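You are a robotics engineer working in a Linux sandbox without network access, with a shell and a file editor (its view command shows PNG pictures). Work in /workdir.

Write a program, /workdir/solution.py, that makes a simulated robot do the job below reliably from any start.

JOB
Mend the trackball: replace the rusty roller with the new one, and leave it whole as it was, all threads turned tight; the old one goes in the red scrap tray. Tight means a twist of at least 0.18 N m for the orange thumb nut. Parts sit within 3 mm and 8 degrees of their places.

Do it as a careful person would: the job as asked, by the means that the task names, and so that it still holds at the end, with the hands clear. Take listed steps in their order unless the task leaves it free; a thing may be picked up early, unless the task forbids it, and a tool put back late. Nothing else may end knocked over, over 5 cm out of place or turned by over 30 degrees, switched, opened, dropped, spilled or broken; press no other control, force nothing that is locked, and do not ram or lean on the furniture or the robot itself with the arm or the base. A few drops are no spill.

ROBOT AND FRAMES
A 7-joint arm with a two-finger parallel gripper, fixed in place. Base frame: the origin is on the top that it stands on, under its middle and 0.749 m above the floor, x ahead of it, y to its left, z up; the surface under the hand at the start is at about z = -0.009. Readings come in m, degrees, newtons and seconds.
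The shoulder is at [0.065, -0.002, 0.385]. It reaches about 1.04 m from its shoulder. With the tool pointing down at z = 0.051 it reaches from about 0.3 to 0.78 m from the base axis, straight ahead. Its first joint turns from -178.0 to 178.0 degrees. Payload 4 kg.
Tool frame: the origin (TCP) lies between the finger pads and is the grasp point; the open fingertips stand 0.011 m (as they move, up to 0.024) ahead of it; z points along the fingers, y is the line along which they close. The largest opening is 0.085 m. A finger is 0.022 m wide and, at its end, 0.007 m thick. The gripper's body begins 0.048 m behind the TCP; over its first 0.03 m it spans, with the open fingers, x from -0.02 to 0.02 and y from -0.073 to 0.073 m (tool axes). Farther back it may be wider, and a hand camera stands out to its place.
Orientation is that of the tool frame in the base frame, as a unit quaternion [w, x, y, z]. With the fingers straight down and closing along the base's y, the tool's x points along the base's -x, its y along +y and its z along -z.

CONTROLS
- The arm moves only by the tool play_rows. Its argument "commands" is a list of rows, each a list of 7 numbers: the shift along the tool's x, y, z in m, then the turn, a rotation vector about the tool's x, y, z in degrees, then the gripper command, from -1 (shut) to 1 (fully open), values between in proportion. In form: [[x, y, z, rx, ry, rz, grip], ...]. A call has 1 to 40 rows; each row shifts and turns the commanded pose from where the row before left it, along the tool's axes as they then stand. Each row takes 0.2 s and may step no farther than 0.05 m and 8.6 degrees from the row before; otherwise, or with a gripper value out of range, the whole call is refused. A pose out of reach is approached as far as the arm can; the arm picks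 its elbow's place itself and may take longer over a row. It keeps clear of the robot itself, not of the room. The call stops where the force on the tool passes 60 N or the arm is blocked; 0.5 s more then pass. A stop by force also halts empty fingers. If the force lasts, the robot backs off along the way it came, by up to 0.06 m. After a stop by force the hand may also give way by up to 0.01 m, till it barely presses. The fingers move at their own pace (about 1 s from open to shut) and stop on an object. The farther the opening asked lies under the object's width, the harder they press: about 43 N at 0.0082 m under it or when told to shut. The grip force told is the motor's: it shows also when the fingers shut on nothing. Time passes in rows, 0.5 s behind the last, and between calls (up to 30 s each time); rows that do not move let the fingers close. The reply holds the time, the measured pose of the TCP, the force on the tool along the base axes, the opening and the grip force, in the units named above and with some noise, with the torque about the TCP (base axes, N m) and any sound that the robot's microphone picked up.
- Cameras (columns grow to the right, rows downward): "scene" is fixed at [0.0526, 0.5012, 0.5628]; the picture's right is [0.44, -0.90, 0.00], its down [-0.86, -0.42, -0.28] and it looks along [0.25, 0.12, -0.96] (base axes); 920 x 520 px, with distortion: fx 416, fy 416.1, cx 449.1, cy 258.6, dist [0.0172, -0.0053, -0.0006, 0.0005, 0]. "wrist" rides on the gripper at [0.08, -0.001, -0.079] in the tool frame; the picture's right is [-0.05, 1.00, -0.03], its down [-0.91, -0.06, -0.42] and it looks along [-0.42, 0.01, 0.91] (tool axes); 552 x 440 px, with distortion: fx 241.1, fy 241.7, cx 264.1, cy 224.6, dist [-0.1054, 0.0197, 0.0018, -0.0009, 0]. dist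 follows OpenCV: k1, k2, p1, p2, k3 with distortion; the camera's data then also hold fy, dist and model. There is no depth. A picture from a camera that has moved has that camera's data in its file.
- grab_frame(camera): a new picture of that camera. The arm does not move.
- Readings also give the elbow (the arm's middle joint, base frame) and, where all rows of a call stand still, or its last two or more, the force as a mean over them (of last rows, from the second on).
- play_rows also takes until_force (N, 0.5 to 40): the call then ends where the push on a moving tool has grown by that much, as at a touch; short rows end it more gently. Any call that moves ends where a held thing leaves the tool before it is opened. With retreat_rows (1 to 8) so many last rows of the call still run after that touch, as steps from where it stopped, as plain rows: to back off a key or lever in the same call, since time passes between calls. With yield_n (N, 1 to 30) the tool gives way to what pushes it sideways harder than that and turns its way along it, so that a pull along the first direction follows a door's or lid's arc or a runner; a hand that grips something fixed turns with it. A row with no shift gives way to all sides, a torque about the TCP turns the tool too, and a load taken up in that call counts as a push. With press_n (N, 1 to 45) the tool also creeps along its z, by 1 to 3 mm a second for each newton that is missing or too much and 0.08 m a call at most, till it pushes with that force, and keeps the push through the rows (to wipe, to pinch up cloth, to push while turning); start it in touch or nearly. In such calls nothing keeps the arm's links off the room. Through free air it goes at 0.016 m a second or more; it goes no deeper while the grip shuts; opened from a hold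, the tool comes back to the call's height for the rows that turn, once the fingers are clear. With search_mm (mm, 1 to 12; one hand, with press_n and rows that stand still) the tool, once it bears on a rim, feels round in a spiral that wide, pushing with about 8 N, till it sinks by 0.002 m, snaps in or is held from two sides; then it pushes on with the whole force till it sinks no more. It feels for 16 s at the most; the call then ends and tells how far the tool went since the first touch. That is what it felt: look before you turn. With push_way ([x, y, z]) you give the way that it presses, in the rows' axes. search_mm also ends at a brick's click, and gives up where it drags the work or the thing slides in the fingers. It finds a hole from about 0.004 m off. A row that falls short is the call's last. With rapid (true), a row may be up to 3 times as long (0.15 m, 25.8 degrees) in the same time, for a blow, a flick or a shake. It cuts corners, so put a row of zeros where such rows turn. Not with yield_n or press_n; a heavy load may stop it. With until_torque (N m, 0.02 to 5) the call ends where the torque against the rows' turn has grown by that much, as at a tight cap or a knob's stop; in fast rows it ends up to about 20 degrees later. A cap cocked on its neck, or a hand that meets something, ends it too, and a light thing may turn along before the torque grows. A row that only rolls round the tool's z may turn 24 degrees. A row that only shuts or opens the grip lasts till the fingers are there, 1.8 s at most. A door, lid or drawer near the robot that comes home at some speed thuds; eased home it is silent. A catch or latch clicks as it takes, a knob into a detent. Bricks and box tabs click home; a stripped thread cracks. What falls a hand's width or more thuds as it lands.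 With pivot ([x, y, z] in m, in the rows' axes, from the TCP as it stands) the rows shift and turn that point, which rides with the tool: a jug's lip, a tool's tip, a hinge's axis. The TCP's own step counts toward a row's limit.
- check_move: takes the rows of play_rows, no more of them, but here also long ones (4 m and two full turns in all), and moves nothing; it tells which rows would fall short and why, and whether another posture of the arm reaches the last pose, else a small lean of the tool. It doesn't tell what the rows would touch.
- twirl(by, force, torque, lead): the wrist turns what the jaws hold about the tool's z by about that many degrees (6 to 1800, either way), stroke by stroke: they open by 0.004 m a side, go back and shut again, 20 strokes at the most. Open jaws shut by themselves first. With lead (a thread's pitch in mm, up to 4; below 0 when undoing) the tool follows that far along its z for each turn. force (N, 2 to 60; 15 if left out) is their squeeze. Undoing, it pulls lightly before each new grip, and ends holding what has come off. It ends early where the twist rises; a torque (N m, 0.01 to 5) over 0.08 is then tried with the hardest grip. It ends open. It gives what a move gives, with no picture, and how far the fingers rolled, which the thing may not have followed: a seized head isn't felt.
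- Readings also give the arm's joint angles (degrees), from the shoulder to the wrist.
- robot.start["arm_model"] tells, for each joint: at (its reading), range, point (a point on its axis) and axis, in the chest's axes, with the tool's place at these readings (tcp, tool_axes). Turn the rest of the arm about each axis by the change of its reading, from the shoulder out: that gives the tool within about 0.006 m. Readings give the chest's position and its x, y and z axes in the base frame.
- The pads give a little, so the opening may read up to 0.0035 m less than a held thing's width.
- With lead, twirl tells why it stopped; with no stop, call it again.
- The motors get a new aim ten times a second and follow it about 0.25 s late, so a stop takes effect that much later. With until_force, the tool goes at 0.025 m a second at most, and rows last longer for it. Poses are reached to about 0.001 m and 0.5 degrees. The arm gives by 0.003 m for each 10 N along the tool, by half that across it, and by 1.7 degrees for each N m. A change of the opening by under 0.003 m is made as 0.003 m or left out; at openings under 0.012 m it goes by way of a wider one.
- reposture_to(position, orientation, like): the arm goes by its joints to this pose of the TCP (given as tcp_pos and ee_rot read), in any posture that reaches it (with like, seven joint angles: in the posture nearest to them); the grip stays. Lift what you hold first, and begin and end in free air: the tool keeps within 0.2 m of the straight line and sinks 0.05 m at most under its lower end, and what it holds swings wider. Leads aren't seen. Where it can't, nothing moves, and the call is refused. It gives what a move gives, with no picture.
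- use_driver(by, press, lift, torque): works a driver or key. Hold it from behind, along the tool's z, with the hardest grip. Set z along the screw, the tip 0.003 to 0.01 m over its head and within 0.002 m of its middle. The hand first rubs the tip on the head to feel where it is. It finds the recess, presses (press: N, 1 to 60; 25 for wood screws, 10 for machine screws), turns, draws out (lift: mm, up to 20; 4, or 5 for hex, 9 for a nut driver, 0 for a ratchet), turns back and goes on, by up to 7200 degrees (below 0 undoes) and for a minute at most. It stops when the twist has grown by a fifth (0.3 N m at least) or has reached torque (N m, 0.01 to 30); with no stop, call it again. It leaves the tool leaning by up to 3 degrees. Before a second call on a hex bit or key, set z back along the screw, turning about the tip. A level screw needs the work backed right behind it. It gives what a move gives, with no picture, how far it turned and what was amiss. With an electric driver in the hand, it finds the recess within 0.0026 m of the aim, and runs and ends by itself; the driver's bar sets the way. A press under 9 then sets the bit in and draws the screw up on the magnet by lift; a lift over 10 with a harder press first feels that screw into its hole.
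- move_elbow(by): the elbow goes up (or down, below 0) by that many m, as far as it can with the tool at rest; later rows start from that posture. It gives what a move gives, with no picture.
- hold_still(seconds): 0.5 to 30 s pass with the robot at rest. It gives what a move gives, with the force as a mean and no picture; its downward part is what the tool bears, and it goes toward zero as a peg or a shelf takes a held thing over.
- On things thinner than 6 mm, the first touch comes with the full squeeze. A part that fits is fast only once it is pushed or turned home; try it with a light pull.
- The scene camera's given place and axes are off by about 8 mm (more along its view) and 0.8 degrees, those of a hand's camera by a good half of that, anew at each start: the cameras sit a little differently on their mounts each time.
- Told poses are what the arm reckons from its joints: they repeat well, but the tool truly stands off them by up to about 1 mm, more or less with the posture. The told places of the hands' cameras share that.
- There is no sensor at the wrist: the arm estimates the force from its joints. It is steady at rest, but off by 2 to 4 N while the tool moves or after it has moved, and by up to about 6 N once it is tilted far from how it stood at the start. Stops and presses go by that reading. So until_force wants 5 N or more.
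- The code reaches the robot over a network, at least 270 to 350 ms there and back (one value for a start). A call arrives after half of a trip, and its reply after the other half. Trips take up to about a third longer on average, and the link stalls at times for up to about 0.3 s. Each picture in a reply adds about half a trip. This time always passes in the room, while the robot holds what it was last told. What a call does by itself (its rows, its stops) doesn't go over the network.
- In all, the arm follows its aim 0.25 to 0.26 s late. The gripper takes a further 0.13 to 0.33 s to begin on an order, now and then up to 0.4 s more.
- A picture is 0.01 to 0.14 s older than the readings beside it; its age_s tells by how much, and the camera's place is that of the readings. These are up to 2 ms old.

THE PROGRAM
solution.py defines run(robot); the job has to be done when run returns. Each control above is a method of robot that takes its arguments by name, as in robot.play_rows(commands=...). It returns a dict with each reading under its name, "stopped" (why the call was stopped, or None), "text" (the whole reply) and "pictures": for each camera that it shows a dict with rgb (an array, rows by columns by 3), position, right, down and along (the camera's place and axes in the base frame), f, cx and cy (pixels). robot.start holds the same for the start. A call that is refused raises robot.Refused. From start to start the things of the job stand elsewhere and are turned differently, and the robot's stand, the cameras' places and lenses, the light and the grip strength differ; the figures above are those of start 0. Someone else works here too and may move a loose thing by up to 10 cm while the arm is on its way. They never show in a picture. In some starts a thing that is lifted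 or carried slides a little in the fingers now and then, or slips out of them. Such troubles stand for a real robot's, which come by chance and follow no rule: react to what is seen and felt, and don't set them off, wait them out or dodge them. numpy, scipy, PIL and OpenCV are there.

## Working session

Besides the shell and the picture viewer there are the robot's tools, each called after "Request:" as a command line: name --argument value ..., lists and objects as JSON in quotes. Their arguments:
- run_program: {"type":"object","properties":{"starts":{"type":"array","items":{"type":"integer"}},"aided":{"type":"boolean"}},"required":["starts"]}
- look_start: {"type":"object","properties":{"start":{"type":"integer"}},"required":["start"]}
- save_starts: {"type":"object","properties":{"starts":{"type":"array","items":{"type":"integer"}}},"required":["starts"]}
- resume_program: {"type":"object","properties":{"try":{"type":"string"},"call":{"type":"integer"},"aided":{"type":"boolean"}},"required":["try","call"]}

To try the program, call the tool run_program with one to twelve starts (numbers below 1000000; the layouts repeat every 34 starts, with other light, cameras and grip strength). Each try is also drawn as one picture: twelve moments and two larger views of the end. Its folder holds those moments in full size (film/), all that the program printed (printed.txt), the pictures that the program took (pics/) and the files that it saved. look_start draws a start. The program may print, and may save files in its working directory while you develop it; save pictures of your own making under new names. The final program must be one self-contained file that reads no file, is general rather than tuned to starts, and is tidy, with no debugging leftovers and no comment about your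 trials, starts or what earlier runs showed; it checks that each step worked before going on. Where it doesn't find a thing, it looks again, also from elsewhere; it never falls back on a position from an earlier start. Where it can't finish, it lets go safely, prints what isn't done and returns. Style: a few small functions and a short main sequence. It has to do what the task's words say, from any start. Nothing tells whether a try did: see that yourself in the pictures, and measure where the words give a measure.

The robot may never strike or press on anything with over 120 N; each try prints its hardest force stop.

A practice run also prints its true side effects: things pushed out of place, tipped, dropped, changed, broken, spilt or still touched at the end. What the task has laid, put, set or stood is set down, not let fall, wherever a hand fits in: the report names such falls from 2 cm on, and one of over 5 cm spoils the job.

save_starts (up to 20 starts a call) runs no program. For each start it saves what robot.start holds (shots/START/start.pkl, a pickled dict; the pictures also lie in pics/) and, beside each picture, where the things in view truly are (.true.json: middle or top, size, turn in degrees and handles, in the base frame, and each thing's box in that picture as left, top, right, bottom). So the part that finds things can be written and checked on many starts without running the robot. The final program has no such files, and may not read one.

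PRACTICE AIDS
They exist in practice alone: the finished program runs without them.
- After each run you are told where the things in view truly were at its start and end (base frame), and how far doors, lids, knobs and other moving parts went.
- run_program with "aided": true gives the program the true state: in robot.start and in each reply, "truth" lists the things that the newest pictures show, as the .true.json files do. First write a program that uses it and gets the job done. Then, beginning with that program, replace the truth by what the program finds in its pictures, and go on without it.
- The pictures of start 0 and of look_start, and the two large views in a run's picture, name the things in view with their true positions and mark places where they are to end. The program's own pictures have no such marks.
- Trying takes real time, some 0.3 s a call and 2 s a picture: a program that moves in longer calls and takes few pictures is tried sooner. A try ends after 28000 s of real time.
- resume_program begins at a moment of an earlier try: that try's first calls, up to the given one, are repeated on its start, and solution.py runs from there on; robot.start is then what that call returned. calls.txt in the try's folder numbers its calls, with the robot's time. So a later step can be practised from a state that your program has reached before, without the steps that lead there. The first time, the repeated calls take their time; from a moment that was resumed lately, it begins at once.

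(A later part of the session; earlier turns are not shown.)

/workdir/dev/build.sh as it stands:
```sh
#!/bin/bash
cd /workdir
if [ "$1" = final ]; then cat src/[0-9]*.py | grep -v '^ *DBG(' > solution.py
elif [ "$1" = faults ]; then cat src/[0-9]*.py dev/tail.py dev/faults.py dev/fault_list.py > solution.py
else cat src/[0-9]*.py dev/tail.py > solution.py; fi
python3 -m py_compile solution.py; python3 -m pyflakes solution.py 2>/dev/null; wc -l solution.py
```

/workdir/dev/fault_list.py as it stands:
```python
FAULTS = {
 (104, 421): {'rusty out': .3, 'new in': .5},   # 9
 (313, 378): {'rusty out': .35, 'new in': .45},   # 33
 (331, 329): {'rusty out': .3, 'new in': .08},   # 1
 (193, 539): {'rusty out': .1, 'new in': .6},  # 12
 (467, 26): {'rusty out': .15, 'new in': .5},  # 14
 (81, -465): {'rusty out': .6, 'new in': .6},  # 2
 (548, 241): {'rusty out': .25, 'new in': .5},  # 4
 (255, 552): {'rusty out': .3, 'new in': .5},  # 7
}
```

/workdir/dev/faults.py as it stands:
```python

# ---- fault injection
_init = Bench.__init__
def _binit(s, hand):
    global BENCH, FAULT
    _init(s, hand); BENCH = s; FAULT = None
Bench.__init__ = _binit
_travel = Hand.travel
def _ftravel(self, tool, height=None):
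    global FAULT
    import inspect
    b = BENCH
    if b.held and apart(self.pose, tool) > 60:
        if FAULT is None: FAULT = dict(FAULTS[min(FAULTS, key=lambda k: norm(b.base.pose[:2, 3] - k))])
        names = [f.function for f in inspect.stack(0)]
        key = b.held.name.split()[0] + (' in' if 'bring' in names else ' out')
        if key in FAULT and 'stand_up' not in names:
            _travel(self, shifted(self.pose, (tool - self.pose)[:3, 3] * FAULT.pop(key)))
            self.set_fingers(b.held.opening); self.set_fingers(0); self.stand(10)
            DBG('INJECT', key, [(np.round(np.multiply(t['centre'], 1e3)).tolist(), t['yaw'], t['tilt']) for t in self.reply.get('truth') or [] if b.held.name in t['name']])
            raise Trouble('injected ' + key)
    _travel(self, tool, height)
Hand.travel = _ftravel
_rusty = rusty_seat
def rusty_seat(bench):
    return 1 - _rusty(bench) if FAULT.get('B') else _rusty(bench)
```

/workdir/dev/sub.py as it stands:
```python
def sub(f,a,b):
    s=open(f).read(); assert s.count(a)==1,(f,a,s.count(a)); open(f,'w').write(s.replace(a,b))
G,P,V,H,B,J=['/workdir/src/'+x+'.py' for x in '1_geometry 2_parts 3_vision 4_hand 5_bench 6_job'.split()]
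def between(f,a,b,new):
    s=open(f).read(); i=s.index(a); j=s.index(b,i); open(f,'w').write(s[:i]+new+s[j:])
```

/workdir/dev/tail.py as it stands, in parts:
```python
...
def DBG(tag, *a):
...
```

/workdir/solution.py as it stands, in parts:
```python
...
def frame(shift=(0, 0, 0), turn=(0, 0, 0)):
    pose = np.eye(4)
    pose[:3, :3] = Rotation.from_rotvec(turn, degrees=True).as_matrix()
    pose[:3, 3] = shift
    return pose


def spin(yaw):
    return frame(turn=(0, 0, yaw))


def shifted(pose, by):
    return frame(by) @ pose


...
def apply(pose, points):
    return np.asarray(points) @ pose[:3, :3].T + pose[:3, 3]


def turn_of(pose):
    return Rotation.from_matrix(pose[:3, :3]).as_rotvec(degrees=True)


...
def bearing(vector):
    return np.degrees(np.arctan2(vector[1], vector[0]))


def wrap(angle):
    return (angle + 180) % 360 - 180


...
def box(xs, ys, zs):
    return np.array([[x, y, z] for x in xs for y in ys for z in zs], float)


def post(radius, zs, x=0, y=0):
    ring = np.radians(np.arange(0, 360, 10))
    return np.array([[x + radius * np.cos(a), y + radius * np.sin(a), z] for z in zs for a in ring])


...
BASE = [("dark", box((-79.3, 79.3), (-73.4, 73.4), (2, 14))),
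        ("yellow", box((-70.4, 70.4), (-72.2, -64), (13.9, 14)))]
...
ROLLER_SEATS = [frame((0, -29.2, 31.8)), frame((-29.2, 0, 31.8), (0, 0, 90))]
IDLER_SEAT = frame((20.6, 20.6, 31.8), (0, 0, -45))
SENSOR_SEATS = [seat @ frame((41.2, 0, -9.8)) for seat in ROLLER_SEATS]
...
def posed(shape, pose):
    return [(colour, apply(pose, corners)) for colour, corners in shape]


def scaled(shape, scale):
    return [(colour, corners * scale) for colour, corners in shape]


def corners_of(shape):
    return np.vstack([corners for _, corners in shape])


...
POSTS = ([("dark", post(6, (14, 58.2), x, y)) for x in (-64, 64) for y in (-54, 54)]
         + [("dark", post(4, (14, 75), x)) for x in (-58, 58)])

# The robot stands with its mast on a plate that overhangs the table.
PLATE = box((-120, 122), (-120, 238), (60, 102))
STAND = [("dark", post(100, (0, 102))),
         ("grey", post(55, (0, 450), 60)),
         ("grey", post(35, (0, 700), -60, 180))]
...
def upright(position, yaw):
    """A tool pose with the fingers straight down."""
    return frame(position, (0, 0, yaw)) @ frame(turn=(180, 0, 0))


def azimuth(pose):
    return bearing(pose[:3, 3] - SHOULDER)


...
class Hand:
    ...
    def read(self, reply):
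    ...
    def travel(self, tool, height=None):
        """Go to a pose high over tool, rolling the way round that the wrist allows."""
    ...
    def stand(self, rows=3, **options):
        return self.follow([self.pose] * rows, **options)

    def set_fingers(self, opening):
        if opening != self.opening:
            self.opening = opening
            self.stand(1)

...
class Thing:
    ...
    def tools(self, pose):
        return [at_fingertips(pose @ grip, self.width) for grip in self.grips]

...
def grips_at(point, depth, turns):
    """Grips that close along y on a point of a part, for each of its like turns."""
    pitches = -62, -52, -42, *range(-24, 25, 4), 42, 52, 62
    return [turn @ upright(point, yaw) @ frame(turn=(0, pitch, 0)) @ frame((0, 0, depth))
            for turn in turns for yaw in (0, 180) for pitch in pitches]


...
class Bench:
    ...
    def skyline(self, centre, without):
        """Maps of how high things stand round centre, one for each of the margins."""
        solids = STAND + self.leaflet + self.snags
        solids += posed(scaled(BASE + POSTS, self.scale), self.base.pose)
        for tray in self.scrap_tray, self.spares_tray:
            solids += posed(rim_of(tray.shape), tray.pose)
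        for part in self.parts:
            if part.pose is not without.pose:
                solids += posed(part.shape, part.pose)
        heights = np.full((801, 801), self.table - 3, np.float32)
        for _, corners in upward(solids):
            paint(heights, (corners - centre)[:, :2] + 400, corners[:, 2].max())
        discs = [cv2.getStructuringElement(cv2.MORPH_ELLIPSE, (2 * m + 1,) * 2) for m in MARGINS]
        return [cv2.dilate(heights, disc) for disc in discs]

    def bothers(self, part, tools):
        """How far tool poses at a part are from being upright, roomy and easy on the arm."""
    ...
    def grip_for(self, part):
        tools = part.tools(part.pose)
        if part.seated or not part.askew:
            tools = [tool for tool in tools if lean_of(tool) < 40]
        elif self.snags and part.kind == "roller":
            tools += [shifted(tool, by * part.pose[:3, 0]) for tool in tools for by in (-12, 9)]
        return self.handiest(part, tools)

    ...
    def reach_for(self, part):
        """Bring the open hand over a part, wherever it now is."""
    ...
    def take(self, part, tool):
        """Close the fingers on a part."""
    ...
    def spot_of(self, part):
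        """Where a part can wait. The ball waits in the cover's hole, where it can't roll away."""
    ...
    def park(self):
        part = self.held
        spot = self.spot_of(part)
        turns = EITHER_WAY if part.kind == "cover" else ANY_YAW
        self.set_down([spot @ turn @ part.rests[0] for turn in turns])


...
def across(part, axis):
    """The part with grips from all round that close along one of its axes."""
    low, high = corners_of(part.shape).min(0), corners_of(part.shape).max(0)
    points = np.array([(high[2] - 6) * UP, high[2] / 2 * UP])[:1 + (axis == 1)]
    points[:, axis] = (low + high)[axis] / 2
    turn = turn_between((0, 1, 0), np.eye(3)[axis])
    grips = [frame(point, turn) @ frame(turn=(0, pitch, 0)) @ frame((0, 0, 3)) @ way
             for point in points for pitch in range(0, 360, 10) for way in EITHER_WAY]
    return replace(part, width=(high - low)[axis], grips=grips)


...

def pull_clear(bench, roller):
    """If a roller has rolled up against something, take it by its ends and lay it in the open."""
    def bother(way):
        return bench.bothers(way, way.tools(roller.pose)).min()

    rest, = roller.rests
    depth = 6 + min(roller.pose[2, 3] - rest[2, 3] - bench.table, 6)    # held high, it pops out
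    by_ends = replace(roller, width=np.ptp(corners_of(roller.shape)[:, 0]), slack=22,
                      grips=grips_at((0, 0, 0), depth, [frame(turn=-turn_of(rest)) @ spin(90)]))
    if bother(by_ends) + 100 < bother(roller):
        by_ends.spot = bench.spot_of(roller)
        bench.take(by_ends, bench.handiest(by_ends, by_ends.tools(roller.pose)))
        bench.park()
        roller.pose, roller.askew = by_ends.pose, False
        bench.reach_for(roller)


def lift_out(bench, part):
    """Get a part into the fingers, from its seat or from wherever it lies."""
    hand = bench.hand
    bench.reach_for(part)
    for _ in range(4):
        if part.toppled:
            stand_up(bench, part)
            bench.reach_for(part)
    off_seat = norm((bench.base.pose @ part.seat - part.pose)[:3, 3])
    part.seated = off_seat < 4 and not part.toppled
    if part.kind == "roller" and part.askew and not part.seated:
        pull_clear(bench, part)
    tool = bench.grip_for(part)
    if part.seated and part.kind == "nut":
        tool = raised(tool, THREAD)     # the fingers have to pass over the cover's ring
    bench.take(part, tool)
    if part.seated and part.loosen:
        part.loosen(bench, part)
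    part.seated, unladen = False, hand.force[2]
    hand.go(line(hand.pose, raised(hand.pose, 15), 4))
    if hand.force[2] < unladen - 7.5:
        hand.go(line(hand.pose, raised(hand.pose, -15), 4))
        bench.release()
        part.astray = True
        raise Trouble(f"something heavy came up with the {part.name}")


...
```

Request:
run_program --starts '[3060,3061,3063,3065,3066,3068,3070,3071,3073,3075,3076,3077]'

```text
start 3060: the program ran to its end; ended at 1320 s after 573 calls; force stops 0; side effects: none; picture: runs/044_start3060/film.png
truly, at the start (base frame, m): trackball base middle [0.123, 0.592, 0.03], turned 120.0 degrees; new roller middle [0.247, 0.204, 0.012], turned 89.0 degrees; red ball middle [0.123, 0.592, 0.047], turned 120.0 degrees; trackball cover middle [0.123, 0.592, 0.062], turned 120.0 degrees; orange thumb nut middle [0.154, 0.54, 0.064], turned 120.0 degrees; orange thumb nut middle [0.092, 0.645, 0.064], turned 120.0 degrees; scrap top [0.125, 0.804, -0.005], turned 117.0 degrees; trackball leaflet middle [-0.13, 0.516, 0.123], turned 91.0 degrees; red lead plug middle [-0.169, 0.773, -0.003], turned 126.0 degrees
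truly, at the end (base frame, m): trackball base middle [0.123, 0.593, 0.03], turned 120.0 degrees; new roller middle [0.147, 0.613, 0.024], turned 120.0 degrees; idler roller middle [0.093, 0.601, 0.024], turned 75.0 degrees; red ball middle [0.123, 0.593, 0.047], turned 135.0 degrees; trackball cover middle [0.123, 0.594, 0.062], turned 120.0 degrees; orange thumb nut middle [0.154, 0.54, 0.064], turned 90.0 degrees; orange thumb nut middle [0.092, 0.646, 0.064], turned -92.0 degrees; rusty roller middle [0.124, 0.809, 0.005], turned 34.0 degrees; scrap top [0.128, 0.796, -0.005], turned 117.0 degrees; trackball leaflet middle [-0.13, 0.516, 0.123], turned 91.0 degrees; red scrap tray middle [0.128, 0.796, 0.005], turned 117.0 degrees; spares tray middle [0.205, 0.2, 0.002], turned 89.0 degrees; red lead plug middle [-0.169, 0.773, -0.003], turned 126.0 degrees; red lead plug middle [-0.193, 0.786, -0.003], turned 87.0 degrees

start 3061: the program ran to its end; ended at 1440 s after 633 calls; force stops 0; side effects: none; picture: runs/044_start3061/film.png
truly, at the start (base frame, m): trackball base middle [0.331, 0.329, 0.031], turned 129.0 degrees; new roller middle [0.251, 0.146, 0.014], turned 82.0 degrees; red ball middle [0.331, 0.329, 0.048], turned 129.0 degrees; trackball cover middle [0.331, 0.329, 0.062], turned 129.0 degrees; orange thumb nut middle [0.368, 0.284, 0.063], turned 129.0 degrees; orange thumb nut middle [0.295, 0.373, 0.063], turned 129.0 degrees; scrap top [0.382, 0.697, -0.002], turned 54.0 degrees; trackball leaflet middle [-0.012, 0.487, 0.127], turned 75.0 degrees; red lead plug middle [-0.01, 0.723, 0.0], turned 84.0 degrees; red lead plug middle [0.036, 0.745, 0.0], turned 75.0 degrees
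truly, at the end (base frame, m): trackball base middle [0.331, 0.326, 0.031], turned 128.0 degrees; new roller middle [0.351, 0.348, 0.026], turned 128.0 degrees; red ball middle [0.331, 0.326, 0.048], turned 129.0 degrees; trackball cover middle [0.331, 0.327, 0.062], turned 128.0 degrees; orange thumb nut middle [0.366, 0.28, 0.063], turned 111.0 degrees; orange thumb nut middle [0.295, 0.372, 0.063], turned 104.0 degrees; rusty roller middle [0.392, 0.675, 0.008], turned 26.0 degrees; scrap top [0.382, 0.697, -0.002], turned 54.0 degrees; spares tray middle [0.211, 0.147, 0.005], turned 82.0 degrees; trackball leaflet middle [-0.012, 0.487, 0.127], turned 75.0 degrees; red scrap tray middle [0.382, 0.697, 0.009], turned 54.0 degrees

start 3063: the program ran to its end; ended at 1413 s after 626 calls; force stops 0; side effects: none; picture: runs/044_start3063/film.png
truly, at the start (base frame, m): trackball base middle [0.306, 0.47, 0.032], turned 107.0 degrees; new roller middle [0.234, 0.148, 0.015], turned 67.0 degrees; red ball middle [0.306, 0.47, 0.048], turned 107.0 degrees; trackball cover middle [0.306, 0.47, 0.062], turned 107.0 degrees; orange thumb nut middle [0.323, 0.416, 0.063], turned 107.0 degrees; orange thumb nut middle [0.29, 0.523, 0.063], turned 107.0 degrees; scrap top [0.312, 0.681, 0.0], turned 58.0 degrees; spares tray middle [0.197, 0.16, 0.007], turned 67.0 degrees; trackball leaflet middle [-0.017, 0.502, 0.129], turned 76.0 degrees
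truly, at the end (base frame, m): trackball base middle [0.298, 0.462, 0.032], turned 106.0 degrees; new roller middle [0.324, 0.474, 0.027], turned 106.0 degrees; steel roller middle [0.302, 0.434, 0.027], turned -164.0 degrees; red ball middle [0.298, 0.462, 0.048], turned 105.0 degrees; trackball cover middle [0.298, 0.462, 0.062], turned 106.0 degrees; orange thumb nut middle [0.313, 0.408, 0.063], turned -37.0 degrees; orange thumb nut middle [0.282, 0.515, 0.063], turned -42.0 degrees; rusty roller middle [0.321, 0.656, 0.01], turned 58.0 degrees; scrap top [0.312, 0.681, 0.0], turned 58.0 degrees; red scrap tray middle [0.312, 0.681, 0.01], turned 58.0 degrees; spares tray middle [0.197, 0.16, 0.007], turned 67.0 degrees; trackball leaflet middle [-0.017, 0.502, 0.129], turned 76.0 degrees

start 3065: the program ran to its end; ended at 955 s after 262 calls; force stops 0; side effects: tb roller worn was dropped, not set down; picture: runs/044_start3065/film.png
truly, at the start (base frame, m): trackball base middle [0.016, -0.551, 0.034], turned 157.0 degrees; new roller middle [0.14, -0.793, 0.016], turned 93.0 degrees; red ball middle [0.016, -0.551, 0.052], turned 157.0 degrees; trackball cover middle [0.016, -0.551, 0.067], turned 157.0 degrees; orange thumb nut middle [0.073, -0.575, 0.068], turned 157.0 degrees; orange thumb nut middle [-0.04, -0.528, 0.068], turned 157.0 degrees; scrap top [0.025, -0.263, -0.001], turned 89.0 degrees; red scrap tray middle [0.025, -0.263, 0.008], turned 89.0 degrees; trackball leaflet middle [-0.223, -0.52, 0.127], turned 92.0 degrees
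truly, at the end (base frame, m): trackball base middle [0.017, -0.551, 0.034], turned 157.0 degrees; new roller middle [0.14, -0.793, 0.016], turned 93.0 degrees; steel roller middle [0.044, -0.567, 0.028], turned -113.0 degrees; idler roller middle [-0.012, -0.563, 0.028], turned 112.0 degrees; red ball middle [0.134, -0.424, 0.025], turned 165.0 degrees; trackball cover middle [0.134, -0.421, 0.005], turned 150.0 degrees; optical sensor middle [-0.07, -0.415, 0.012], turned 135.0 degrees; optical sensor middle [0.03, -0.599, 0.036], turned -113.0 degrees; orange thumb nut middle [-0.01, -0.389, 0.003], turned 29.0 degrees; orange thumb nut middle [0.142, -0.633, 0.003], turned 61.0 degrees; rusty roller middle [0.019, -0.542, 0.02], turned 64.0 degrees; scrap top [0.025, -0.263, -0.001], turned 89.0 degrees; trackball leaflet middle [-0.223, -0.52, 0.127], turned 92.0 degrees; red scrap tray middle [0.025, -0.263, 0.008], turned 89.0 degrees; spares tray middle [0.097, -0.799, 0.006], turned 93.0 degrees
scrap, try 1: a move ended early (stopped in row 7: the held thing left the tool; the commanded pose is now the measured one)
scrap, try 2: something is in the way at the rusty roller
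scrap, try 3: something is in the way at the rusty roller
scrap, try 4: something is in the way at the rusty roller
scrap, try 5: something is in the way at the rusty roller
scrap, try 6: something is in the way at the rusty roller
scrap, try 7: something is in the way at the rusty roller
scrap, try 8: something is in the way at the rusty roller
scrap, try 9: something is in the way at the rusty roller
Stopped, as scrap keeps failing. Not done: swap the roller, close the trackball.

start 3066: the program ran to its end; ended at 1318 s after 568 calls; force stops 0; side effects: none; picture: runs/044_start3066/film.png
truly, at the start (base frame, m): trackball base middle [0.156, -0.571, 0.031], turned 117.0 degrees; new roller middle [0.176, -0.756, 0.013], turned 107.0 degrees; red ball middle [0.156, -0.571, 0.048], turned 117.0 degrees; trackball cover middle [0.156, -0.571, 0.062], turned 117.0 degrees; orange thumb nut middle [0.183, -0.623, 0.064], turned 117.0 degrees; orange thumb nut middle [0.129, -0.518, 0.064], turned 117.0 degrees; scrap top [0.026, -0.262, -0.003], turned 104.0 degrees; red scrap tray middle [0.026, -0.262, 0.007], turned 104.0 degrees
truly, at the end (base frame, m): trackball base middle [0.157, -0.574, 0.031], turned 116.0 degrees; red ball middle [0.157, -0.574, 0.048], turned 113.0 degrees; trackball cover middle [0.157, -0.574, 0.062], turned 116.0 degrees; orange thumb nut middle [0.184, -0.627, 0.064], turned 142.0 degrees; rusty roller middle [0.027, -0.259, 0.007], turned 74.0 degrees; scrap top [0.026, -0.262, -0.003], turned 104.0 degrees; spares tray middle [0.139, -0.772, 0.004], turned 107.0 degrees; trackball leaflet middle [-0.195, -0.599, 0.125], turned 104.0 degrees; red scrap tray middle [0.026, -0.262, 0.007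], turned 104.0 degrees

start 3068: the program ran to its end; ended at 1448 s after 617 calls; force stops 0; side effects: none; picture: runs/044_start3068/film.png
truly, at the start (base frame, m): trackball base middle [0.329, 0.279, 0.032], turned 31.0 degrees; new roller middle [0.208, 0.123, 0.014], turned 49.0 degrees; red ball middle [0.329, 0.28, 0.048], turned 31.0 degrees; trackball cover middle [0.329, 0.279, 0.063], turned 31.0 degrees; orange thumb nut middle [0.279, 0.25, 0.064], turned 31.0 degrees; orange thumb nut middle [0.38, 0.309, 0.064], turned 31.0 degrees; scrap top [0.572, 0.557, -0.001], turned 31.0 degrees
truly, at the end (base frame, m): trackball base middle [0.33, 0.279, 0.032], turned 29.0 degrees; red ball middle [0.33, 0.28, 0.048], turned 24.0 degrees; trackball cover middle [0.33, 0.28, 0.063], turned 30.0 degrees; orange thumb nut middle [0.279, 0.251, 0.064], turned -169.0 degrees; orange thumb nut middle [0.381, 0.308, 0.064], turned -162.0 degrees; rusty roller middle [0.55, 0.567, 0.009], turned 86.0 degrees; scrap top [0.568, 0.557, -0.001], turned 31.0 degrees; spares tray middle [0.175, 0.146, 0.006], turned 49.0 degrees; red scrap tray middle [0.568, 0.557, 0.009], turned 31.0 degrees; trackball leaflet middle [0.104, 0.529, 0.127], turned 53.0 degrees
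plug_in, try 1: the fingers missed the sensor

start 3070: the program ran to its end; ended at 1392 s after 619 calls; force stops 0; side effects: none; picture: runs/044_start3070/film.png
truly, at the start (base frame, m): trackball base middle [0.291, -0.4, 0.038], turned 83.0 degrees; new roller middle [0.309, -0.771, 0.02], turned 71.0 degrees; red ball middle [0.291, -0.4, 0.054], turned 83.0 degrees; trackball cover middle [0.291, -0.4, 0.068], turned 83.0 degrees; orange thumb nut middle [0.284, -0.458, 0.07], turned 83.0 degrees; orange thumb nut middle [0.299, -0.342, 0.07], turned 83.0 degrees; scrap top [0.162, -0.2, 0.004], turned 92.0 degrees; red scrap tray middle [0.162, -0.2, 0.013], turned 92.0 degrees
truly, at the end (base frame, m): trackball base middle [0.294, -0.4, 0.038], turned 81.0 degrees; new roller middle [0.324, -0.401, 0.032], turned 81.0 degrees; idler roller middle [0.277, -0.376, 0.032], turned 36.0 degrees; red ball middle [0.294, -0.4, 0.054], turned 79.0 degrees; trackball cover middle [0.294, -0.401, 0.068], turned 80.0 degrees; orange thumb nut middle [0.285, -0.457, 0.07], turned -8.0 degrees; orange thumb nut middle [0.303, -0.342, 0.07], turned 156.0 degrees; rusty roller middle [0.158, -0.214, 0.014], turned 95.0 degrees; scrap top [0.162, -0.2, 0.004], turned 92.0 degrees; red scrap tray middle [0.162, -0.2, 0.013], turned 92.0 degrees; trackball leaflet middle [-0.061, -0.545, 0.133], turned 102.0 degrees; spares tray middle [0.27, -0.762, 0.011], turned 71.0 degrees

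start 3071: the program ran to its end; ended at 1449 s after 662 calls; force stops 0; side effects: none; picture: runs/044_start3071/film.png
truly, at the start (base frame, m): trackball base middle [0.404, 0.36, 0.032], turned 152.0 degrees; new roller middle [0.656, 0.405, 0.012], turned -155.0 degrees; red ball middle [0.404, 0.36, 0.049], turned 152.0 degrees; trackball cover middle [0.404, 0.36, 0.065], turned 152.0 degrees; orange thumb nut middle [0.459, 0.331, 0.066], turned 152.0 degrees; orange thumb nut middle [0.348, 0.389, 0.066], turned 152.0 degrees; scrap top [0.103, 0.275, -0.005], turned -171.0 degrees; red scrap tray middle [0.103, 0.275, 0.005], turned -171.0 degrees
truly, at the end (base frame, m): trackball base middle [0.403, 0.361, 0.032], turned 153.0 degrees; red ball middle [0.403, 0.361, 0.049], turned 150.0 degrees; trackball cover middle [0.403, 0.362, 0.065], turned 153.0 degrees; orange thumb nut middle [0.459, 0.333, 0.066], turned 57.0 degrees; orange thumb nut middle [0.347, 0.39, 0.066], turned 45.0 degrees; rusty roller middle [0.12, 0.296, 0.006], turned -111.0 degrees; scrap top [0.103, 0.275, -0.005], turned -171.0 degrees; spares tray middle [0.678, 0.368, 0.003], turned -155.0 degrees; trackball leaflet middle [0.468, 0.016, 0.124], turned -166.0 degrees; red scrap tray middle [0.103, 0.275, 0.005], turned -171.0 degrees

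start 3073: the program ran to its end; ended at 1520 s after 617 calls; force stops 0; side effects: none; picture: runs/044_start3073/film.png
truly, at the start (base frame, m): trackball base middle [0.23, 0.452, 0.03], turned -151.0 degrees; new roller middle [0.521, 0.601, 0.013], turned -136.0 degrees; red ball middle [0.23, 0.452, 0.046], turned -151.0 degrees; trackball cover middle [0.23, 0.452, 0.06], turned -151.0 degrees; orange thumb nut middle [0.28, 0.479, 0.062], turned -151.0 degrees; orange thumb nut middle [0.18, 0.425, 0.062], turned -151.0 degrees; rusty roller middle [0.213, 0.475, 0.025], turned -151.0 degrees; scrap top [0.048, 0.295, -0.002], turned -156.0 degrees; trackball leaflet middle [0.471, 0.165, 0.126], turned -155.0 degrees; red scrap tray middle [0.048, 0.295, 0.007], turned -156.0 degrees; spares tray middle [0.551, 0.575, 0.004], turned -136.0 degrees
truly, at the end (base frame, m): trackball base middle [0.229, 0.453, 0.03], turned -151.0 degrees; steel roller middle [0.256, 0.464, 0.025], turned -61.0 degrees; red ball middle [0.229, 0.453, 0.046], turned -135.0 degrees; trackball cover middle [0.229, 0.454, 0.06], turned -151.0 degrees; orange thumb nut middle [0.279, 0.481, 0.062], turned 46.0 degrees; orange thumb nut middle [0.179, 0.426, 0.062], turned 45.0 degrees; rusty roller middle [0.066, 0.303, 0.007], turned -97.0 degrees; scrap top [0.048, 0.295, -0.002], turned -156.0 degrees; spares tray middle [0.55, 0.575, 0.004], turned -136.0 degrees; red scrap tray middle [0.048, 0.295, 0.007], turned -156.0 degrees; trackball leaflet middle [0.471, 0.165, 0.126], turned -155.0 degrees
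plug_in, try 1: the fingers missed the sensor
plug_in, try 2: a move ended early (stopped in row 11: the held thing left the tool; the commanded pose is now the measured one)

start 3075: the program ran to its end; ended at 1384 s after 595 calls; force stops 0; side effects: none; picture: runs/044_start3075/film.png
truly, at the start (base frame, m): trackball base middle [0.117, 0.609, 0.028], turned 143.0 degrees; new roller middle [0.206, 0.238, 0.011], turned 104.0 degrees; red ball middle [0.117, 0.609, 0.043], turned 143.0 degrees; trackball cover middle [0.117, 0.609, 0.056], turned 143.0 degrees; orange thumb nut middle [0.16, 0.576, 0.059], turned 110.0 degrees; orange thumb nut middle [0.074, 0.641, 0.059], turned 117.0 degrees; scrap top [0.013, 0.802, -0.003], turned 123.0 degrees; spares tray middle [0.171, 0.225, 0.003], turned 104.0 degrees; trackball leaflet middle [-0.19, 0.449, 0.126], turned 102.0 degrees
truly, at the end (base frame, m): trackball base middle [0.117, 0.611, 0.028], turned 142.0 degrees; new roller middle [0.131, 0.635, 0.023], turned 142.0 degrees; steel roller middle [0.137, 0.591, 0.023], turned -128.0 degrees; red ball middle [0.117, 0.611, 0.043], turned 142.0 degrees; trackball cover middle [0.118, 0.612, 0.056], turned 142.0 degrees; orange thumb nut middle [0.16, 0.578, 0.058], turned 145.0 degrees; orange thumb nut middle [0.075, 0.644, 0.058], turned 120.0 degrees; rusty roller middle [0.056, 0.771, 0.006], turned 16.0 degrees; scrap top [0.016, 0.795, -0.003], turned 123.0 degrees; red scrap tray middle [0.016, 0.795, 0.007], turned 123.0 degrees; trackball leaflet middle [-0.19, 0.449, 0.126], turned 102.0 degrees; spares tray middle [0.172, 0.225, 0.003], turned 104.0 degrees

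start 3076: the program ran to its end; ended at 1383 s after 609 calls; force stops 0; side effects: none; picture: runs/044_start3076/film.png
truly, at the start (base frame, m): trackball base middle [0.154, -0.42, 0.032], turned 111.0 degrees; new roller middle [0.436, -0.729, 0.015], turned 120.0 degrees; red ball middle [0.154, -0.42, 0.047], turned 111.0 degrees; trackball cover middle [0.154, -0.42, 0.061], turned 111.0 degrees; orange thumb nut middle [0.174, -0.471, 0.062], turned 111.0 degrees; orange thumb nut middle [0.135, -0.369, 0.062], turned 111.0 degrees; scrap top [0.056, -0.228, 0.0], turned 111.0 degrees; trackball leaflet middle [-0.024, -0.65, 0.129], turned 122.0 degrees; red scrap tray middle [0.056, -0.228, 0.01], turned 111.0 degrees; orange lead plug middle [-0.185, -0.412, 0.003], turned 119.0 degrees
truly, at the end (base frame, m): trackball base middle [0.155, -0.42, 0.032], turned 112.0 degrees; red ball middle [0.155, -0.42, 0.047], turned 112.0 degrees; trackball cover middle [0.156, -0.42, 0.061], turned 112.0 degrees; orange thumb nut middle [0.176, -0.471, 0.062], turned 87.0 degrees; orange thumb nut middle [0.134, -0.37, 0.062], turned -90.0 degrees; rusty roller middle [0.06, -0.244, 0.01], turned 83.0 degrees; scrap top [0.056, -0.228, 0.0], turned 111.0 degrees; trackball leaflet middle [-0.024, -0.65, 0.129], turned 122.0 degrees; red scrap tray middle [0.056, -0.228, 0.01], turned 111.0 degrees; spares tray middle [0.405, -0.752, 0.007], turned 120.0 degrees; orange lead plug middle [-0.204, -0.354, 0.003], turned 136.0 degrees

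start 3077: the program ran to its end; ended at 1237 s after 553 calls; force stops 0; side effects: none; picture: runs/044_start3077/film.png
truly, at the start (base frame, m): trackball base middle [0.129, -0.438, 0.03], turned 129.0 degrees; new roller middle [0.097, -0.811, 0.014], turned 94.0 degrees; red ball middle [0.129, -0.438, 0.045], turned 129.0 degrees; trackball cover middle [0.129, -0.438, 0.059], turned 129.0 degrees; orange thumb nut middle [0.163, -0.48, 0.06], turned 129.0 degrees; orange thumb nut middle [0.094, -0.396, 0.06], turned 129.0 degrees; scrap top [0.078, -0.236, -0.001], turned 95.0 degrees; trackball leaflet middle [-0.239, -0.524, 0.128], turned 92.0 degrees
truly, at the end (base frame, m): trackball base middle [0.131, -0.441, 0.03], turned 130.0 degrees; red ball middle [0.131, -0.441, 0.045], turned 143.0 degrees; trackball cover middle [0.131, -0.442, 0.059], turned 130.0 degrees; orange thumb nut middle [0.166, -0.483, 0.06], turned 5.0 degrees; orange thumb nut middle [0.096, -0.399, 0.06], turned -174.0 degrees; rusty roller middle [0.073, -0.251, 0.008], turned 99.0 degrees; scrap top [0.078, -0.236, -0.001], turned 95.0 degrees; red scrap tray middle [0.078, -0.236, 0.008], turned 95.0 degrees; spares tray middle [0.061, -0.816, 0.005], turned 93.0 degrees; trackball leaflet middle [-0.239, -0.524, 0.128], turned 92.0 degrees
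```

```bash
cd /workdir && head -3 runs/044_start3065/calls.txt | cut -c1-200; sed -n '180,200p' runs/044_start3065/calls.txt | cut -c1-160; python3 - <<'E'
import glob,os,cv2,numpy as np
fs=sorted(glob.glob('/workdir/runs/044_start3065/pics/*.png'),key=lambda f:int(os.path.basename(f).split('_')[0]))
print([os.path.basename(f) for f in fs[-28:]])
ims=[cv2.resize(cv2.imread(f)[90:310,160:380],None,fx=2.2,fy=2.2,interpolation=cv2.INTER_CUBIC) for f in fs[-2:]]
im=np.hstack(ims); cv2.imwrite('/workdir/dev/m.png',(255*(im/255.)**.65).astype(np.uint8))
E
```

```text
1 0.2 s grab_frame
2 3.8 s play_rows
3 4.1 s grab_frame
180 552.2 s play_rows
181 555.2 s play_rows
182 557.3 s play_rows
183 558.9 s play_rows
184 564.5 s play_rows
185 564.9 s grab_frame
186 575.7 s play_rows
187 576.0 s grab_frame
188 582.0 s play_rows
189 582.3 s grab_frame
190 605.3 s play_rows
191 609.6 s play_rows
192 611.6 s play_rows
193 613.4 s play_rows
194 615.2 s play_rows
195 621.2 s play_rows
196 621.5 s grab_frame
197 632.3 s play_rows
198 632.7 s grab_frame
199 638.7 s play_rows
200 639.0 s grab_frame
['181_wrist.png', '183_wrist.png', '192_wrist.png', '202_wrist.png', '213_wrist.png', '215_wrist.png', '217_wrist.png', '225_wrist.png', '227_wrist.png', '230_wrist.png', '238_wrist.png', '240_wrist.png', '242_wrist.png', '250_wrist.png', '252_wrist.png', '254_wrist.png', '263_wrist.png', '265_wrist.png', '267_wrist.png', '275_wrist.png', '277_wrist.png', '279_wrist.png', '288_wrist.png', '290_wrist.png', '292_wrist.png', '301_wrist.png', '303_wrist.png', '305_wrist.png']
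```

View /workdir/dev/m.png

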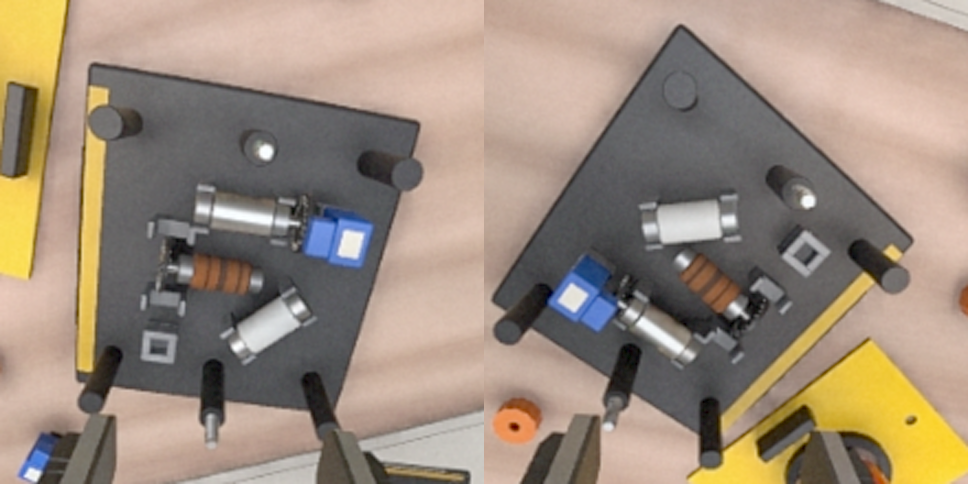

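```bash
cd /workdir && cat > /tmp/e.py <<'E'
exec(open('dev/sub.py').read())
sub(P,'''         + [("dark", post(4, (14, 75), x)) for x in (-58, 58)])
''','''         + [("dark", post(4, (14, 75), x)) for x in (-58, 58)])
FORKS = [("grey", box((x - 3, x + 3), (-10, 10), (-18, 2))) for x in (-16.5, 16.5)]
SOCKET = [("grey", box((-7.5, 7.5), (-7.5, 7.5), (-8, 8.4)))]
HOLDERS = sum([posed(FORKS, seat) for seat in ROLLER_SEATS + [IDLER_SEAT]]
              + [posed(SOCKET, seat) for seat in SENSOR_SEATS], [])
''')
sub(B,'''        solids += posed(scaled(BASE + POSTS, self.scale), self.base.pose)
''','''        holders = HOLDERS if without.askew and not without.seated else []
        solids += posed(scaled(BASE + POSTS + holders, self.scale), self.base.pose)
''')
sub(B,'''        elif self.snags and part.kind == "roller":
            tools += [shifted(tool, by * part.pose[:3, 0]) for tool in tools for by in (-12, 9)]
''','')
sub(J,"return replace(part, width=(high - low)[axis], grips=grips)","return replace(part, width=(high - low)[axis], slack=8, grips=grips, seated=False)")
s=open(J).read()
a=s.index('def pull_clear'); b=s.index('def lift_out')
s=s[:a]+'''def pull_clear(bench, roller):
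    """If a roller lies too close to something for the usual grip, lay it in the open first."""
    rest, = roller.rests
    depth = 6 + min(roller.pose[2, 3] - rest[2, 3] - bench.table, 6)    # held high, it pops out
    by_ends = replace(roller, width=np.ptp(corners_of(roller.shape)[:, 0]), slack=22,
                      grips=grips_at((0, 0, 0), depth, [frame(turn=-turn_of(rest)) @ spin(90)]))
    slid = [shifted(grip, (by, 0, 0)) for by in (0, -6, 5, -12, 9) for grip in roller.grips]
    doubts = {roller: 0, replace(roller, slack=5, grips=slid): 30, by_ends: 110}
    DBG('pull_clear', [bench.bothers(way, way.tools(way.pose)).min().round() for way in doubts])
    way = min(doubts, key=lambda way: doubts[way] + bench.bothers(way, way.tools(way.pose)).min())
    if way is not roller:
        way.spot = bench.spot_of(roller)
        bench.take(way, bench.grip_for(way))
        bench.park()
        roller.pose, roller.askew = way.pose, False
        bench.reach_for(roller)


'''+s[b:]
open(J,'w').write(s)
E
python3 /tmp/e.py && cat > dev/drops.py <<'E'

# ---- repeated drops over the base
def _drop(bench, part, rng):
    lift_out(bench, part)
    hand = bench.hand
    at = (bench.base.pose @ part.seat)[:3, 3] + np.r_[rng.uniform(-25, 25, 2), 0]
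    hand.travel(upright(at, bearing((bench.base.pose @ part.seat)[:, 0]) + rng.uniform(-20, 20) + (180 if abs(wrap(bearing((bench.base.pose @ part.seat)[:, 0]) - azimuth(bench.base.pose))) > 90 else 0)))
    hand.set_fingers(part.opening); hand.set_fingers(0); hand.stand(10)
    DBG('INJECT', part.name, [(apply(inv(bench.base.pose), np.multiply(t['centre'], 1e3)).round().tolist(), t['tilt']) for t in hand.reply.get('truth') or [] if part.name in t['name']])
_attempt = attempt
def attempt(step, bench, *a):
    import io, contextlib
    if step is put_in: raise SystemError('enough')
    if step in (scrap, take_off) and a[0].name in DROPS:
        rng = np.random.default_rng(int(abs(bench.base.pose[0, 3]) * 100))
        for k in range(DROPS[a[0].name] + 1):
            out = io.StringIO()
            try:
                with contextlib.redirect_stdout(out):
                    _attempt(_drop, bench, a[0], rng) if k < DROPS[a[0].name] else _attempt(step, bench, *a)
            finally: print(a[0].name[:3], k, 'retries', out.getvalue().count('\n'), end='; ')
        return
    return _attempt(step, bench, *a)
E
dev/build.sh && cat dev/drops.py >> solution.py && echo "DROPS = {'rusty roller': 3}" >> solution.py
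```

```text
1602 solution.py
```

Request:
run_program --starts '[3065,3060,3068,3071,3076,3073]' --aided true

```text
start 3065: the program ran to its end; ended at 938 s after 301 calls; force stops 0; side effects: none; picture: runs/045_start3065/film.png
truly, at the start (base frame, m): trackball base middle [0.016, -0.551, 0.034], turned 157.0 degrees; new roller middle [0.14, -0.793, 0.016], turned 93.0 degrees; red ball middle [0.016, -0.551, 0.052], turned 157.0 degrees; trackball cover middle [0.016, -0.551, 0.067], turned 157.0 degrees; orange thumb nut middle [0.073, -0.575, 0.068], turned 157.0 degrees; orange thumb nut middle [-0.04, -0.528, 0.068], turned 157.0 degrees; scrap top [0.025, -0.263, -0.001], turned 89.0 degrees; red scrap tray middle [0.025, -0.263, 0.008], turned 89.0 degrees; trackball leaflet middle [-0.223, -0.52, 0.127], turned 92.0 degrees
truly, at the end (base frame, m): trackball base middle [0.016, -0.551, 0.034], turned 157.0 degrees; new roller middle [0.14, -0.793, 0.016], turned 93.0 degrees; steel roller middle [0.043, -0.568, 0.028], turned -113.0 degrees; idler roller middle [-0.013, -0.563, 0.028], turned 112.0 degrees; red ball middle [0.157, -0.39, 0.025], turned 126.0 degrees; trackball cover middle [0.156, -0.396, 0.005], turned 114.0 degrees; optical sensor middle [-0.07, -0.415, 0.012], turned 135.0 degrees; optical sensor middle [0.03, -0.599, 0.036], turned -113.0 degrees; orange thumb nut middle [-0.032, -0.372, 0.003], turned 24.0 degrees; orange thumb nut middle [0.142, -0.629, 0.003], turned 60.0 degrees; rusty roller middle [0.007, -0.283, 0.009], turned 28.0 degrees; scrap top [0.025, -0.263, -0.001], turned 89.0 degrees; red scrap tray middle [0.025, -0.263, 0.008], turned 89.0 degrees; trackball leaflet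 middle [-0.223, -0.52, 0.127], turned 92.0 degrees; orange lead plug middle [-0.292, -0.23, 0.001], turned 92.0 degrees; orange lead plug middle [-0.293, -0.19, 0.001], turned 92.0 degrees
rus 0 retries 0; rus 1 retries 2; rus 2 retries 0; rus 3 retries 0; CRASH SystemError('enough') [('run', 1574), ('run', 1545), ('swap_roller', 1526), ('attempt', 1615)]
calls 301 real 1101 cpu 123

start 3060: the program ran to its end; ended at 2244 s after 459 calls; force stops 0; side effects: tb roller worn was dropped, not set down; picture: runs/045_start3060/film.png
truly, at the start (base frame, m): trackball base middle [0.123, 0.592, 0.03], turned 120.0 degrees; new roller middle [0.247, 0.204, 0.012], turned 89.0 degrees; red ball middle [0.123, 0.592, 0.047], turned 120.0 degrees; trackball cover middle [0.123, 0.592, 0.062], turned 120.0 degrees; orange thumb nut middle [0.154, 0.54, 0.064], turned 120.0 degrees; orange thumb nut middle [0.092, 0.645, 0.064], turned 120.0 degrees; scrap top [0.125, 0.804, -0.005], turned 117.0 degrees; trackball leaflet middle [-0.13, 0.516, 0.123], turned 91.0 degrees; red lead plug middle [-0.169, 0.773, -0.003], turned 126.0 degrees
truly, at the end (base frame, m): trackball base middle [0.123, 0.593, 0.03], turned 120.0 degrees; new roller middle [0.247, 0.204, 0.012], turned 89.0 degrees; steel roller middle [0.135, 0.565, 0.024], turned -150.0 degrees; idler roller middle [0.094, 0.601, 0.024], turned 75.0 degrees; red ball middle [0.229, 0.417, 0.021], turned 105.0 degrees; trackball cover middle [0.229, 0.417, 0.001], turned 30.0 degrees; optical sensor middle [0.013, 0.496, 0.008], turned 30.0 degrees; optical sensor middle [0.105, 0.547, 0.031], turned -150.0 degrees; orange thumb nut middle [0.092, 0.376, -0.001], turned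 19.0 degrees; orange thumb nut middle [0.052, 0.439, -0.001], turned 10.0 degrees; rusty roller middle [0.161, 0.895, 0.001], turned 131.0 degrees; scrap top [0.12, 0.807, -0.005], turned 122.0 degrees; trackball leaflet middle [-0.13, 0.516, 0.123], turned 91.0 degrees; spares tray middle [0.205, 0.2, 0.002], turned 89.0 degrees
rus 0 retries 0; rus 1 retries 8; rus 2 retries 0; rus 3 retries 9; Stopped, as scrap keeps failing. Not done: swap the roller, close the trackball.
calls 459 real 2883 cpu 893

start 3068: the program ran to its end; ended at 3913 s after 679 calls; force stops 0; side effects: tb roller worn on the floor; tb roller worn was dropped, not set down; picture: runs/045_start3068/film.png
truly, at the start (base frame, m): trackball base middle [0.329, 0.279, 0.032], turned 31.0 degrees; new roller middle [0.208, 0.123, 0.014], turned 49.0 degrees; red ball middle [0.329, 0.28, 0.048], turned 31.0 degrees; trackball cover middle [0.329, 0.279, 0.063], turned 31.0 degrees; orange thumb nut middle [0.279, 0.25, 0.064], turned 31.0 degrees; orange thumb nut middle [0.38, 0.309, 0.064], turned 31.0 degrees; scrap top [0.572, 0.557, -0.001], turned 31.0 degrees
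truly, at the end (base frame, m): trackball base middle [0.329, 0.279, 0.032], turned 31.0 degrees; new roller middle [0.208, 0.122, 0.014], turned 49.0 degrees; steel roller middle [0.301, 0.268, 0.027], turned 121.0 degrees; idler roller middle [0.336, 0.308, 0.027], turned -14.0 degrees; red ball middle [0.376, 0.489, 0.023], turned 60.0 degrees; trackball cover middle [0.376, 0.49, 0.004], turned -1.0 degrees; optical sensor middle [0.253, 0.382, 0.011], turned 60.0 degrees; optical sensor middle [0.285, 0.296, 0.033], turned 121.0 degrees; orange thumb nut middle [0.468, 0.334, 0.002], turned -87.0 degrees; orange thumb nut middle [0.503, 0.403, 0.002], turned -89.0 degrees; scrap top [0.572, 0.557, -0.001], turned 31.0 degrees; trackball leaflet middle [0.104, 0.529, 0.127], turned 53.0 degrees; red scrap tray middle [0.572, 0.557, 0.009], turned 31.0 degrees; red lead plug middle [0.255, 0.758, 0.0], turned 27.0 degrees; red lead plug middle [0.225, 0.785, 0.0], turned 51.0 degrees; spares tray middle [0.175, 0.145, 0.006], turned 48.0 degrees
take_off, try 1: a move ended early (stopped in row 3: the held thing left the tool; the commanded pose is now the measured one)
rus 0 retries 0; rus 1 retries 1; rus 2 retries 0; rus 3 retries 9; Stopped, as scrap keeps failing. Not done: swap the roller, close the trackball.
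calls 679 real 4967 cpu 1893

start 3071: the program ran to its end; ended at 1631 s after 361 calls; force stops 0; side effects: tb roller worn was dropped, not set down; picture: runs/045_start3071/film.png
truly, at the start (base frame, m): trackball base middle [0.404, 0.36, 0.032], turned 152.0 degrees; new roller middle [0.656, 0.405, 0.012], turned -155.0 degrees; red ball middle [0.404, 0.36, 0.049], turned 152.0 degrees; trackball cover middle [0.404, 0.36, 0.065], turned 152.0 degrees; orange thumb nut middle [0.459, 0.331, 0.066], turned 152.0 degrees; orange thumb nut middle [0.348, 0.389, 0.066], turned 152.0 degrees; scrap top [0.103, 0.275, -0.005], turned -171.0 degrees; red scrap tray middle [0.103, 0.275, 0.005], turned -171.0 degrees
truly, at the end (base frame, m): trackball base middle [0.403, 0.359, 0.032], turned 153.0 degrees; new roller middle [0.656, 0.405, 0.012], turned -155.0 degrees; steel roller middle [0.429, 0.341, 0.025], turned -117.0 degrees; idler roller middle [0.373, 0.35, 0.026], turned 107.0 degrees; red ball middle [0.289, 0.208, 0.022], turned 105.0 degrees; trackball cover middle [0.289, 0.208, 0.002], turned -30.0 degrees; optical sensor middle [0.477, 0.203, 0.009], turned -150.0 degrees; optical sensor middle [0.412, 0.31, 0.033], turned -117.0 degrees; orange thumb nut middle [0.255, 0.395, -0.001], turned -142.0 degrees; orange thumb nut middle [0.518, 0.26, -0.001], turned 119.0 degrees; rusty roller middle [0.401, 0.371, 0.017], turned 42.0 degrees; scrap top [0.103, 0.275, -0.005], turned -171.0 degrees; spares tray middle [0.679, 0.367, 0.003], turned -155.0 degrees; red scrap tray middle [0.103, 0.275, 0.005], turned -171.0 degrees; trackball leaflet middle [0.468, 0.016, 0.124], turned -166.0 degrees
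rus 0 retries 0; rus 1 retries 9; Stopped, as _drop keeps failing. Not done: swap the roller, close the trackball.
calls 361 real 2203 cpu 607

start 3076: the program ran to its end; ended at 2522 s after 471 calls; force stops 0; side effects: tb roller worn was dropped, not set down; picture: runs/045_start3076/film.png
truly, at the start (base frame, m): trackball base middle [0.154, -0.42, 0.032], turned 111.0 degrees; new roller middle [0.436, -0.729, 0.015], turned 120.0 degrees; red ball middle [0.154, -0.42, 0.047], turned 111.0 degrees; trackball cover middle [0.154, -0.42, 0.061], turned 111.0 degrees; orange thumb nut middle [0.174, -0.471, 0.062], turned 111.0 degrees; orange thumb nut middle [0.135, -0.369, 0.062], turned 111.0 degrees; scrap top [0.056, -0.228, 0.0], turned 111.0 degrees; trackball leaflet middle [-0.024, -0.65, 0.129], turned 122.0 degrees; red scrap tray middle [0.056, -0.228, 0.01], turned 111.0 degrees; orange lead plug middle [-0.185, -0.412, 0.003], turned 119.0 degrees
truly, at the end (base frame, m): trackball base middle [0.155, -0.42, 0.032], turned 111.0 degrees; new roller middle [0.436, -0.729, 0.015], turned 120.0 degrees; steel roller middle [0.162, -0.447, 0.027], turned -159.0 degrees; idler roller middle [0.13, -0.409, 0.027], turned 66.0 degrees; red ball middle [0.218, -0.604, 0.024], turned 120.0 degrees; trackball cover middle [0.218, -0.604, 0.006], turned 15.0 degrees; optical sensor middle [0.303, -0.489, 0.012], turned 120.0 degrees; optical sensor middle [0.133, -0.458, 0.033], turned -159.0 degrees; orange thumb nut middle [0.009, -0.359, 0.004], turned -150.0 degrees; orange thumb nut middle [0.021, -0.432, 0.004], turned -42.0 degrees; rusty roller middle [0.153, -0.406, 0.019], turned 75.0 degrees; scrap top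 [0.056, -0.228, 0.0], turned 111.0 degrees; spares tray middle [0.405, -0.751, 0.007], turned 120.0 degrees
rus 0 retries 0; rus 1 retries 9; Stopped, as _drop keeps failing. Not done: swap the roller, close the trackball.
calls 471 real 3281 cpu 1138

start 3073: the program ran to its end; ended at 1022 s after 277 calls; force stops 0; side effects: none; picture: runs/045_start3073/film.png
truly, at the start (base frame, m): trackball base middle [0.23, 0.452, 0.03], turned -151.0 degrees; new roller middle [0.521, 0.601, 0.013], turned -136.0 degrees; red ball middle [0.23, 0.452, 0.046], turned -151.0 degrees; trackball cover middle [0.23, 0.452, 0.06], turned -151.0 degrees; orange thumb nut middle [0.28, 0.479, 0.062], turned -151.0 degrees; orange thumb nut middle [0.18, 0.425, 0.062], turned -151.0 degrees; rusty roller middle [0.213, 0.475, 0.025], turned -151.0 degrees; scrap top [0.048, 0.295, -0.002], turned -156.0 degrees; trackball leaflet middle [0.471, 0.165, 0.126], turned -155.0 degrees; red scrap tray middle [0.048, 0.295, 0.007], turned -156.0 degrees; spares tray middle [0.551, 0.575, 0.004], turned -136.0 degrees
truly, at the end (base frame, m): trackball base middle [0.23, 0.452, 0.03], turned -151.0 degrees; new roller middle [0.521, 0.601, 0.013], turned -136.0 degrees; steel roller middle [0.257, 0.462, 0.025], turned -62.0 degrees; idler roller middle [0.222, 0.424, 0.025], turned 164.0 degrees; red ball middle [0.454, 0.399, 0.022], turned -135.0 degrees; trackball cover middle [0.454, 0.398, 0.004], turned -135.0 degrees; optical sensor middle [0.328, 0.561, 0.01], turned -120.0 degrees; optical sensor middle [0.272, 0.434, 0.031], turned -61.0 degrees; orange thumb nut middle [0.365, 0.49, 0.001], turned 85.0 degrees; orange thumb nut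 middle [0.289, 0.335, 0.001], turned 91.0 degrees; rusty roller middle [0.218, 0.463, 0.017], turned 106.0 degrees; scrap top [0.048, 0.295, -0.002], turned -156.0 degrees; red scrap tray middle [0.048, 0.295, 0.007], turned -156.0 degrees; spares tray middle [0.551, 0.575, 0.004], turned -136.0 degrees; trackball leaflet middle [0.471, 0.165, 0.126], turned -155.0 degrees
rus 0 retries 0; rus 1 retries 9; Stopped, as _drop keeps failing. Not done: swap the roller, close the trackball.
calls 277 real 1280 cpu 246
```

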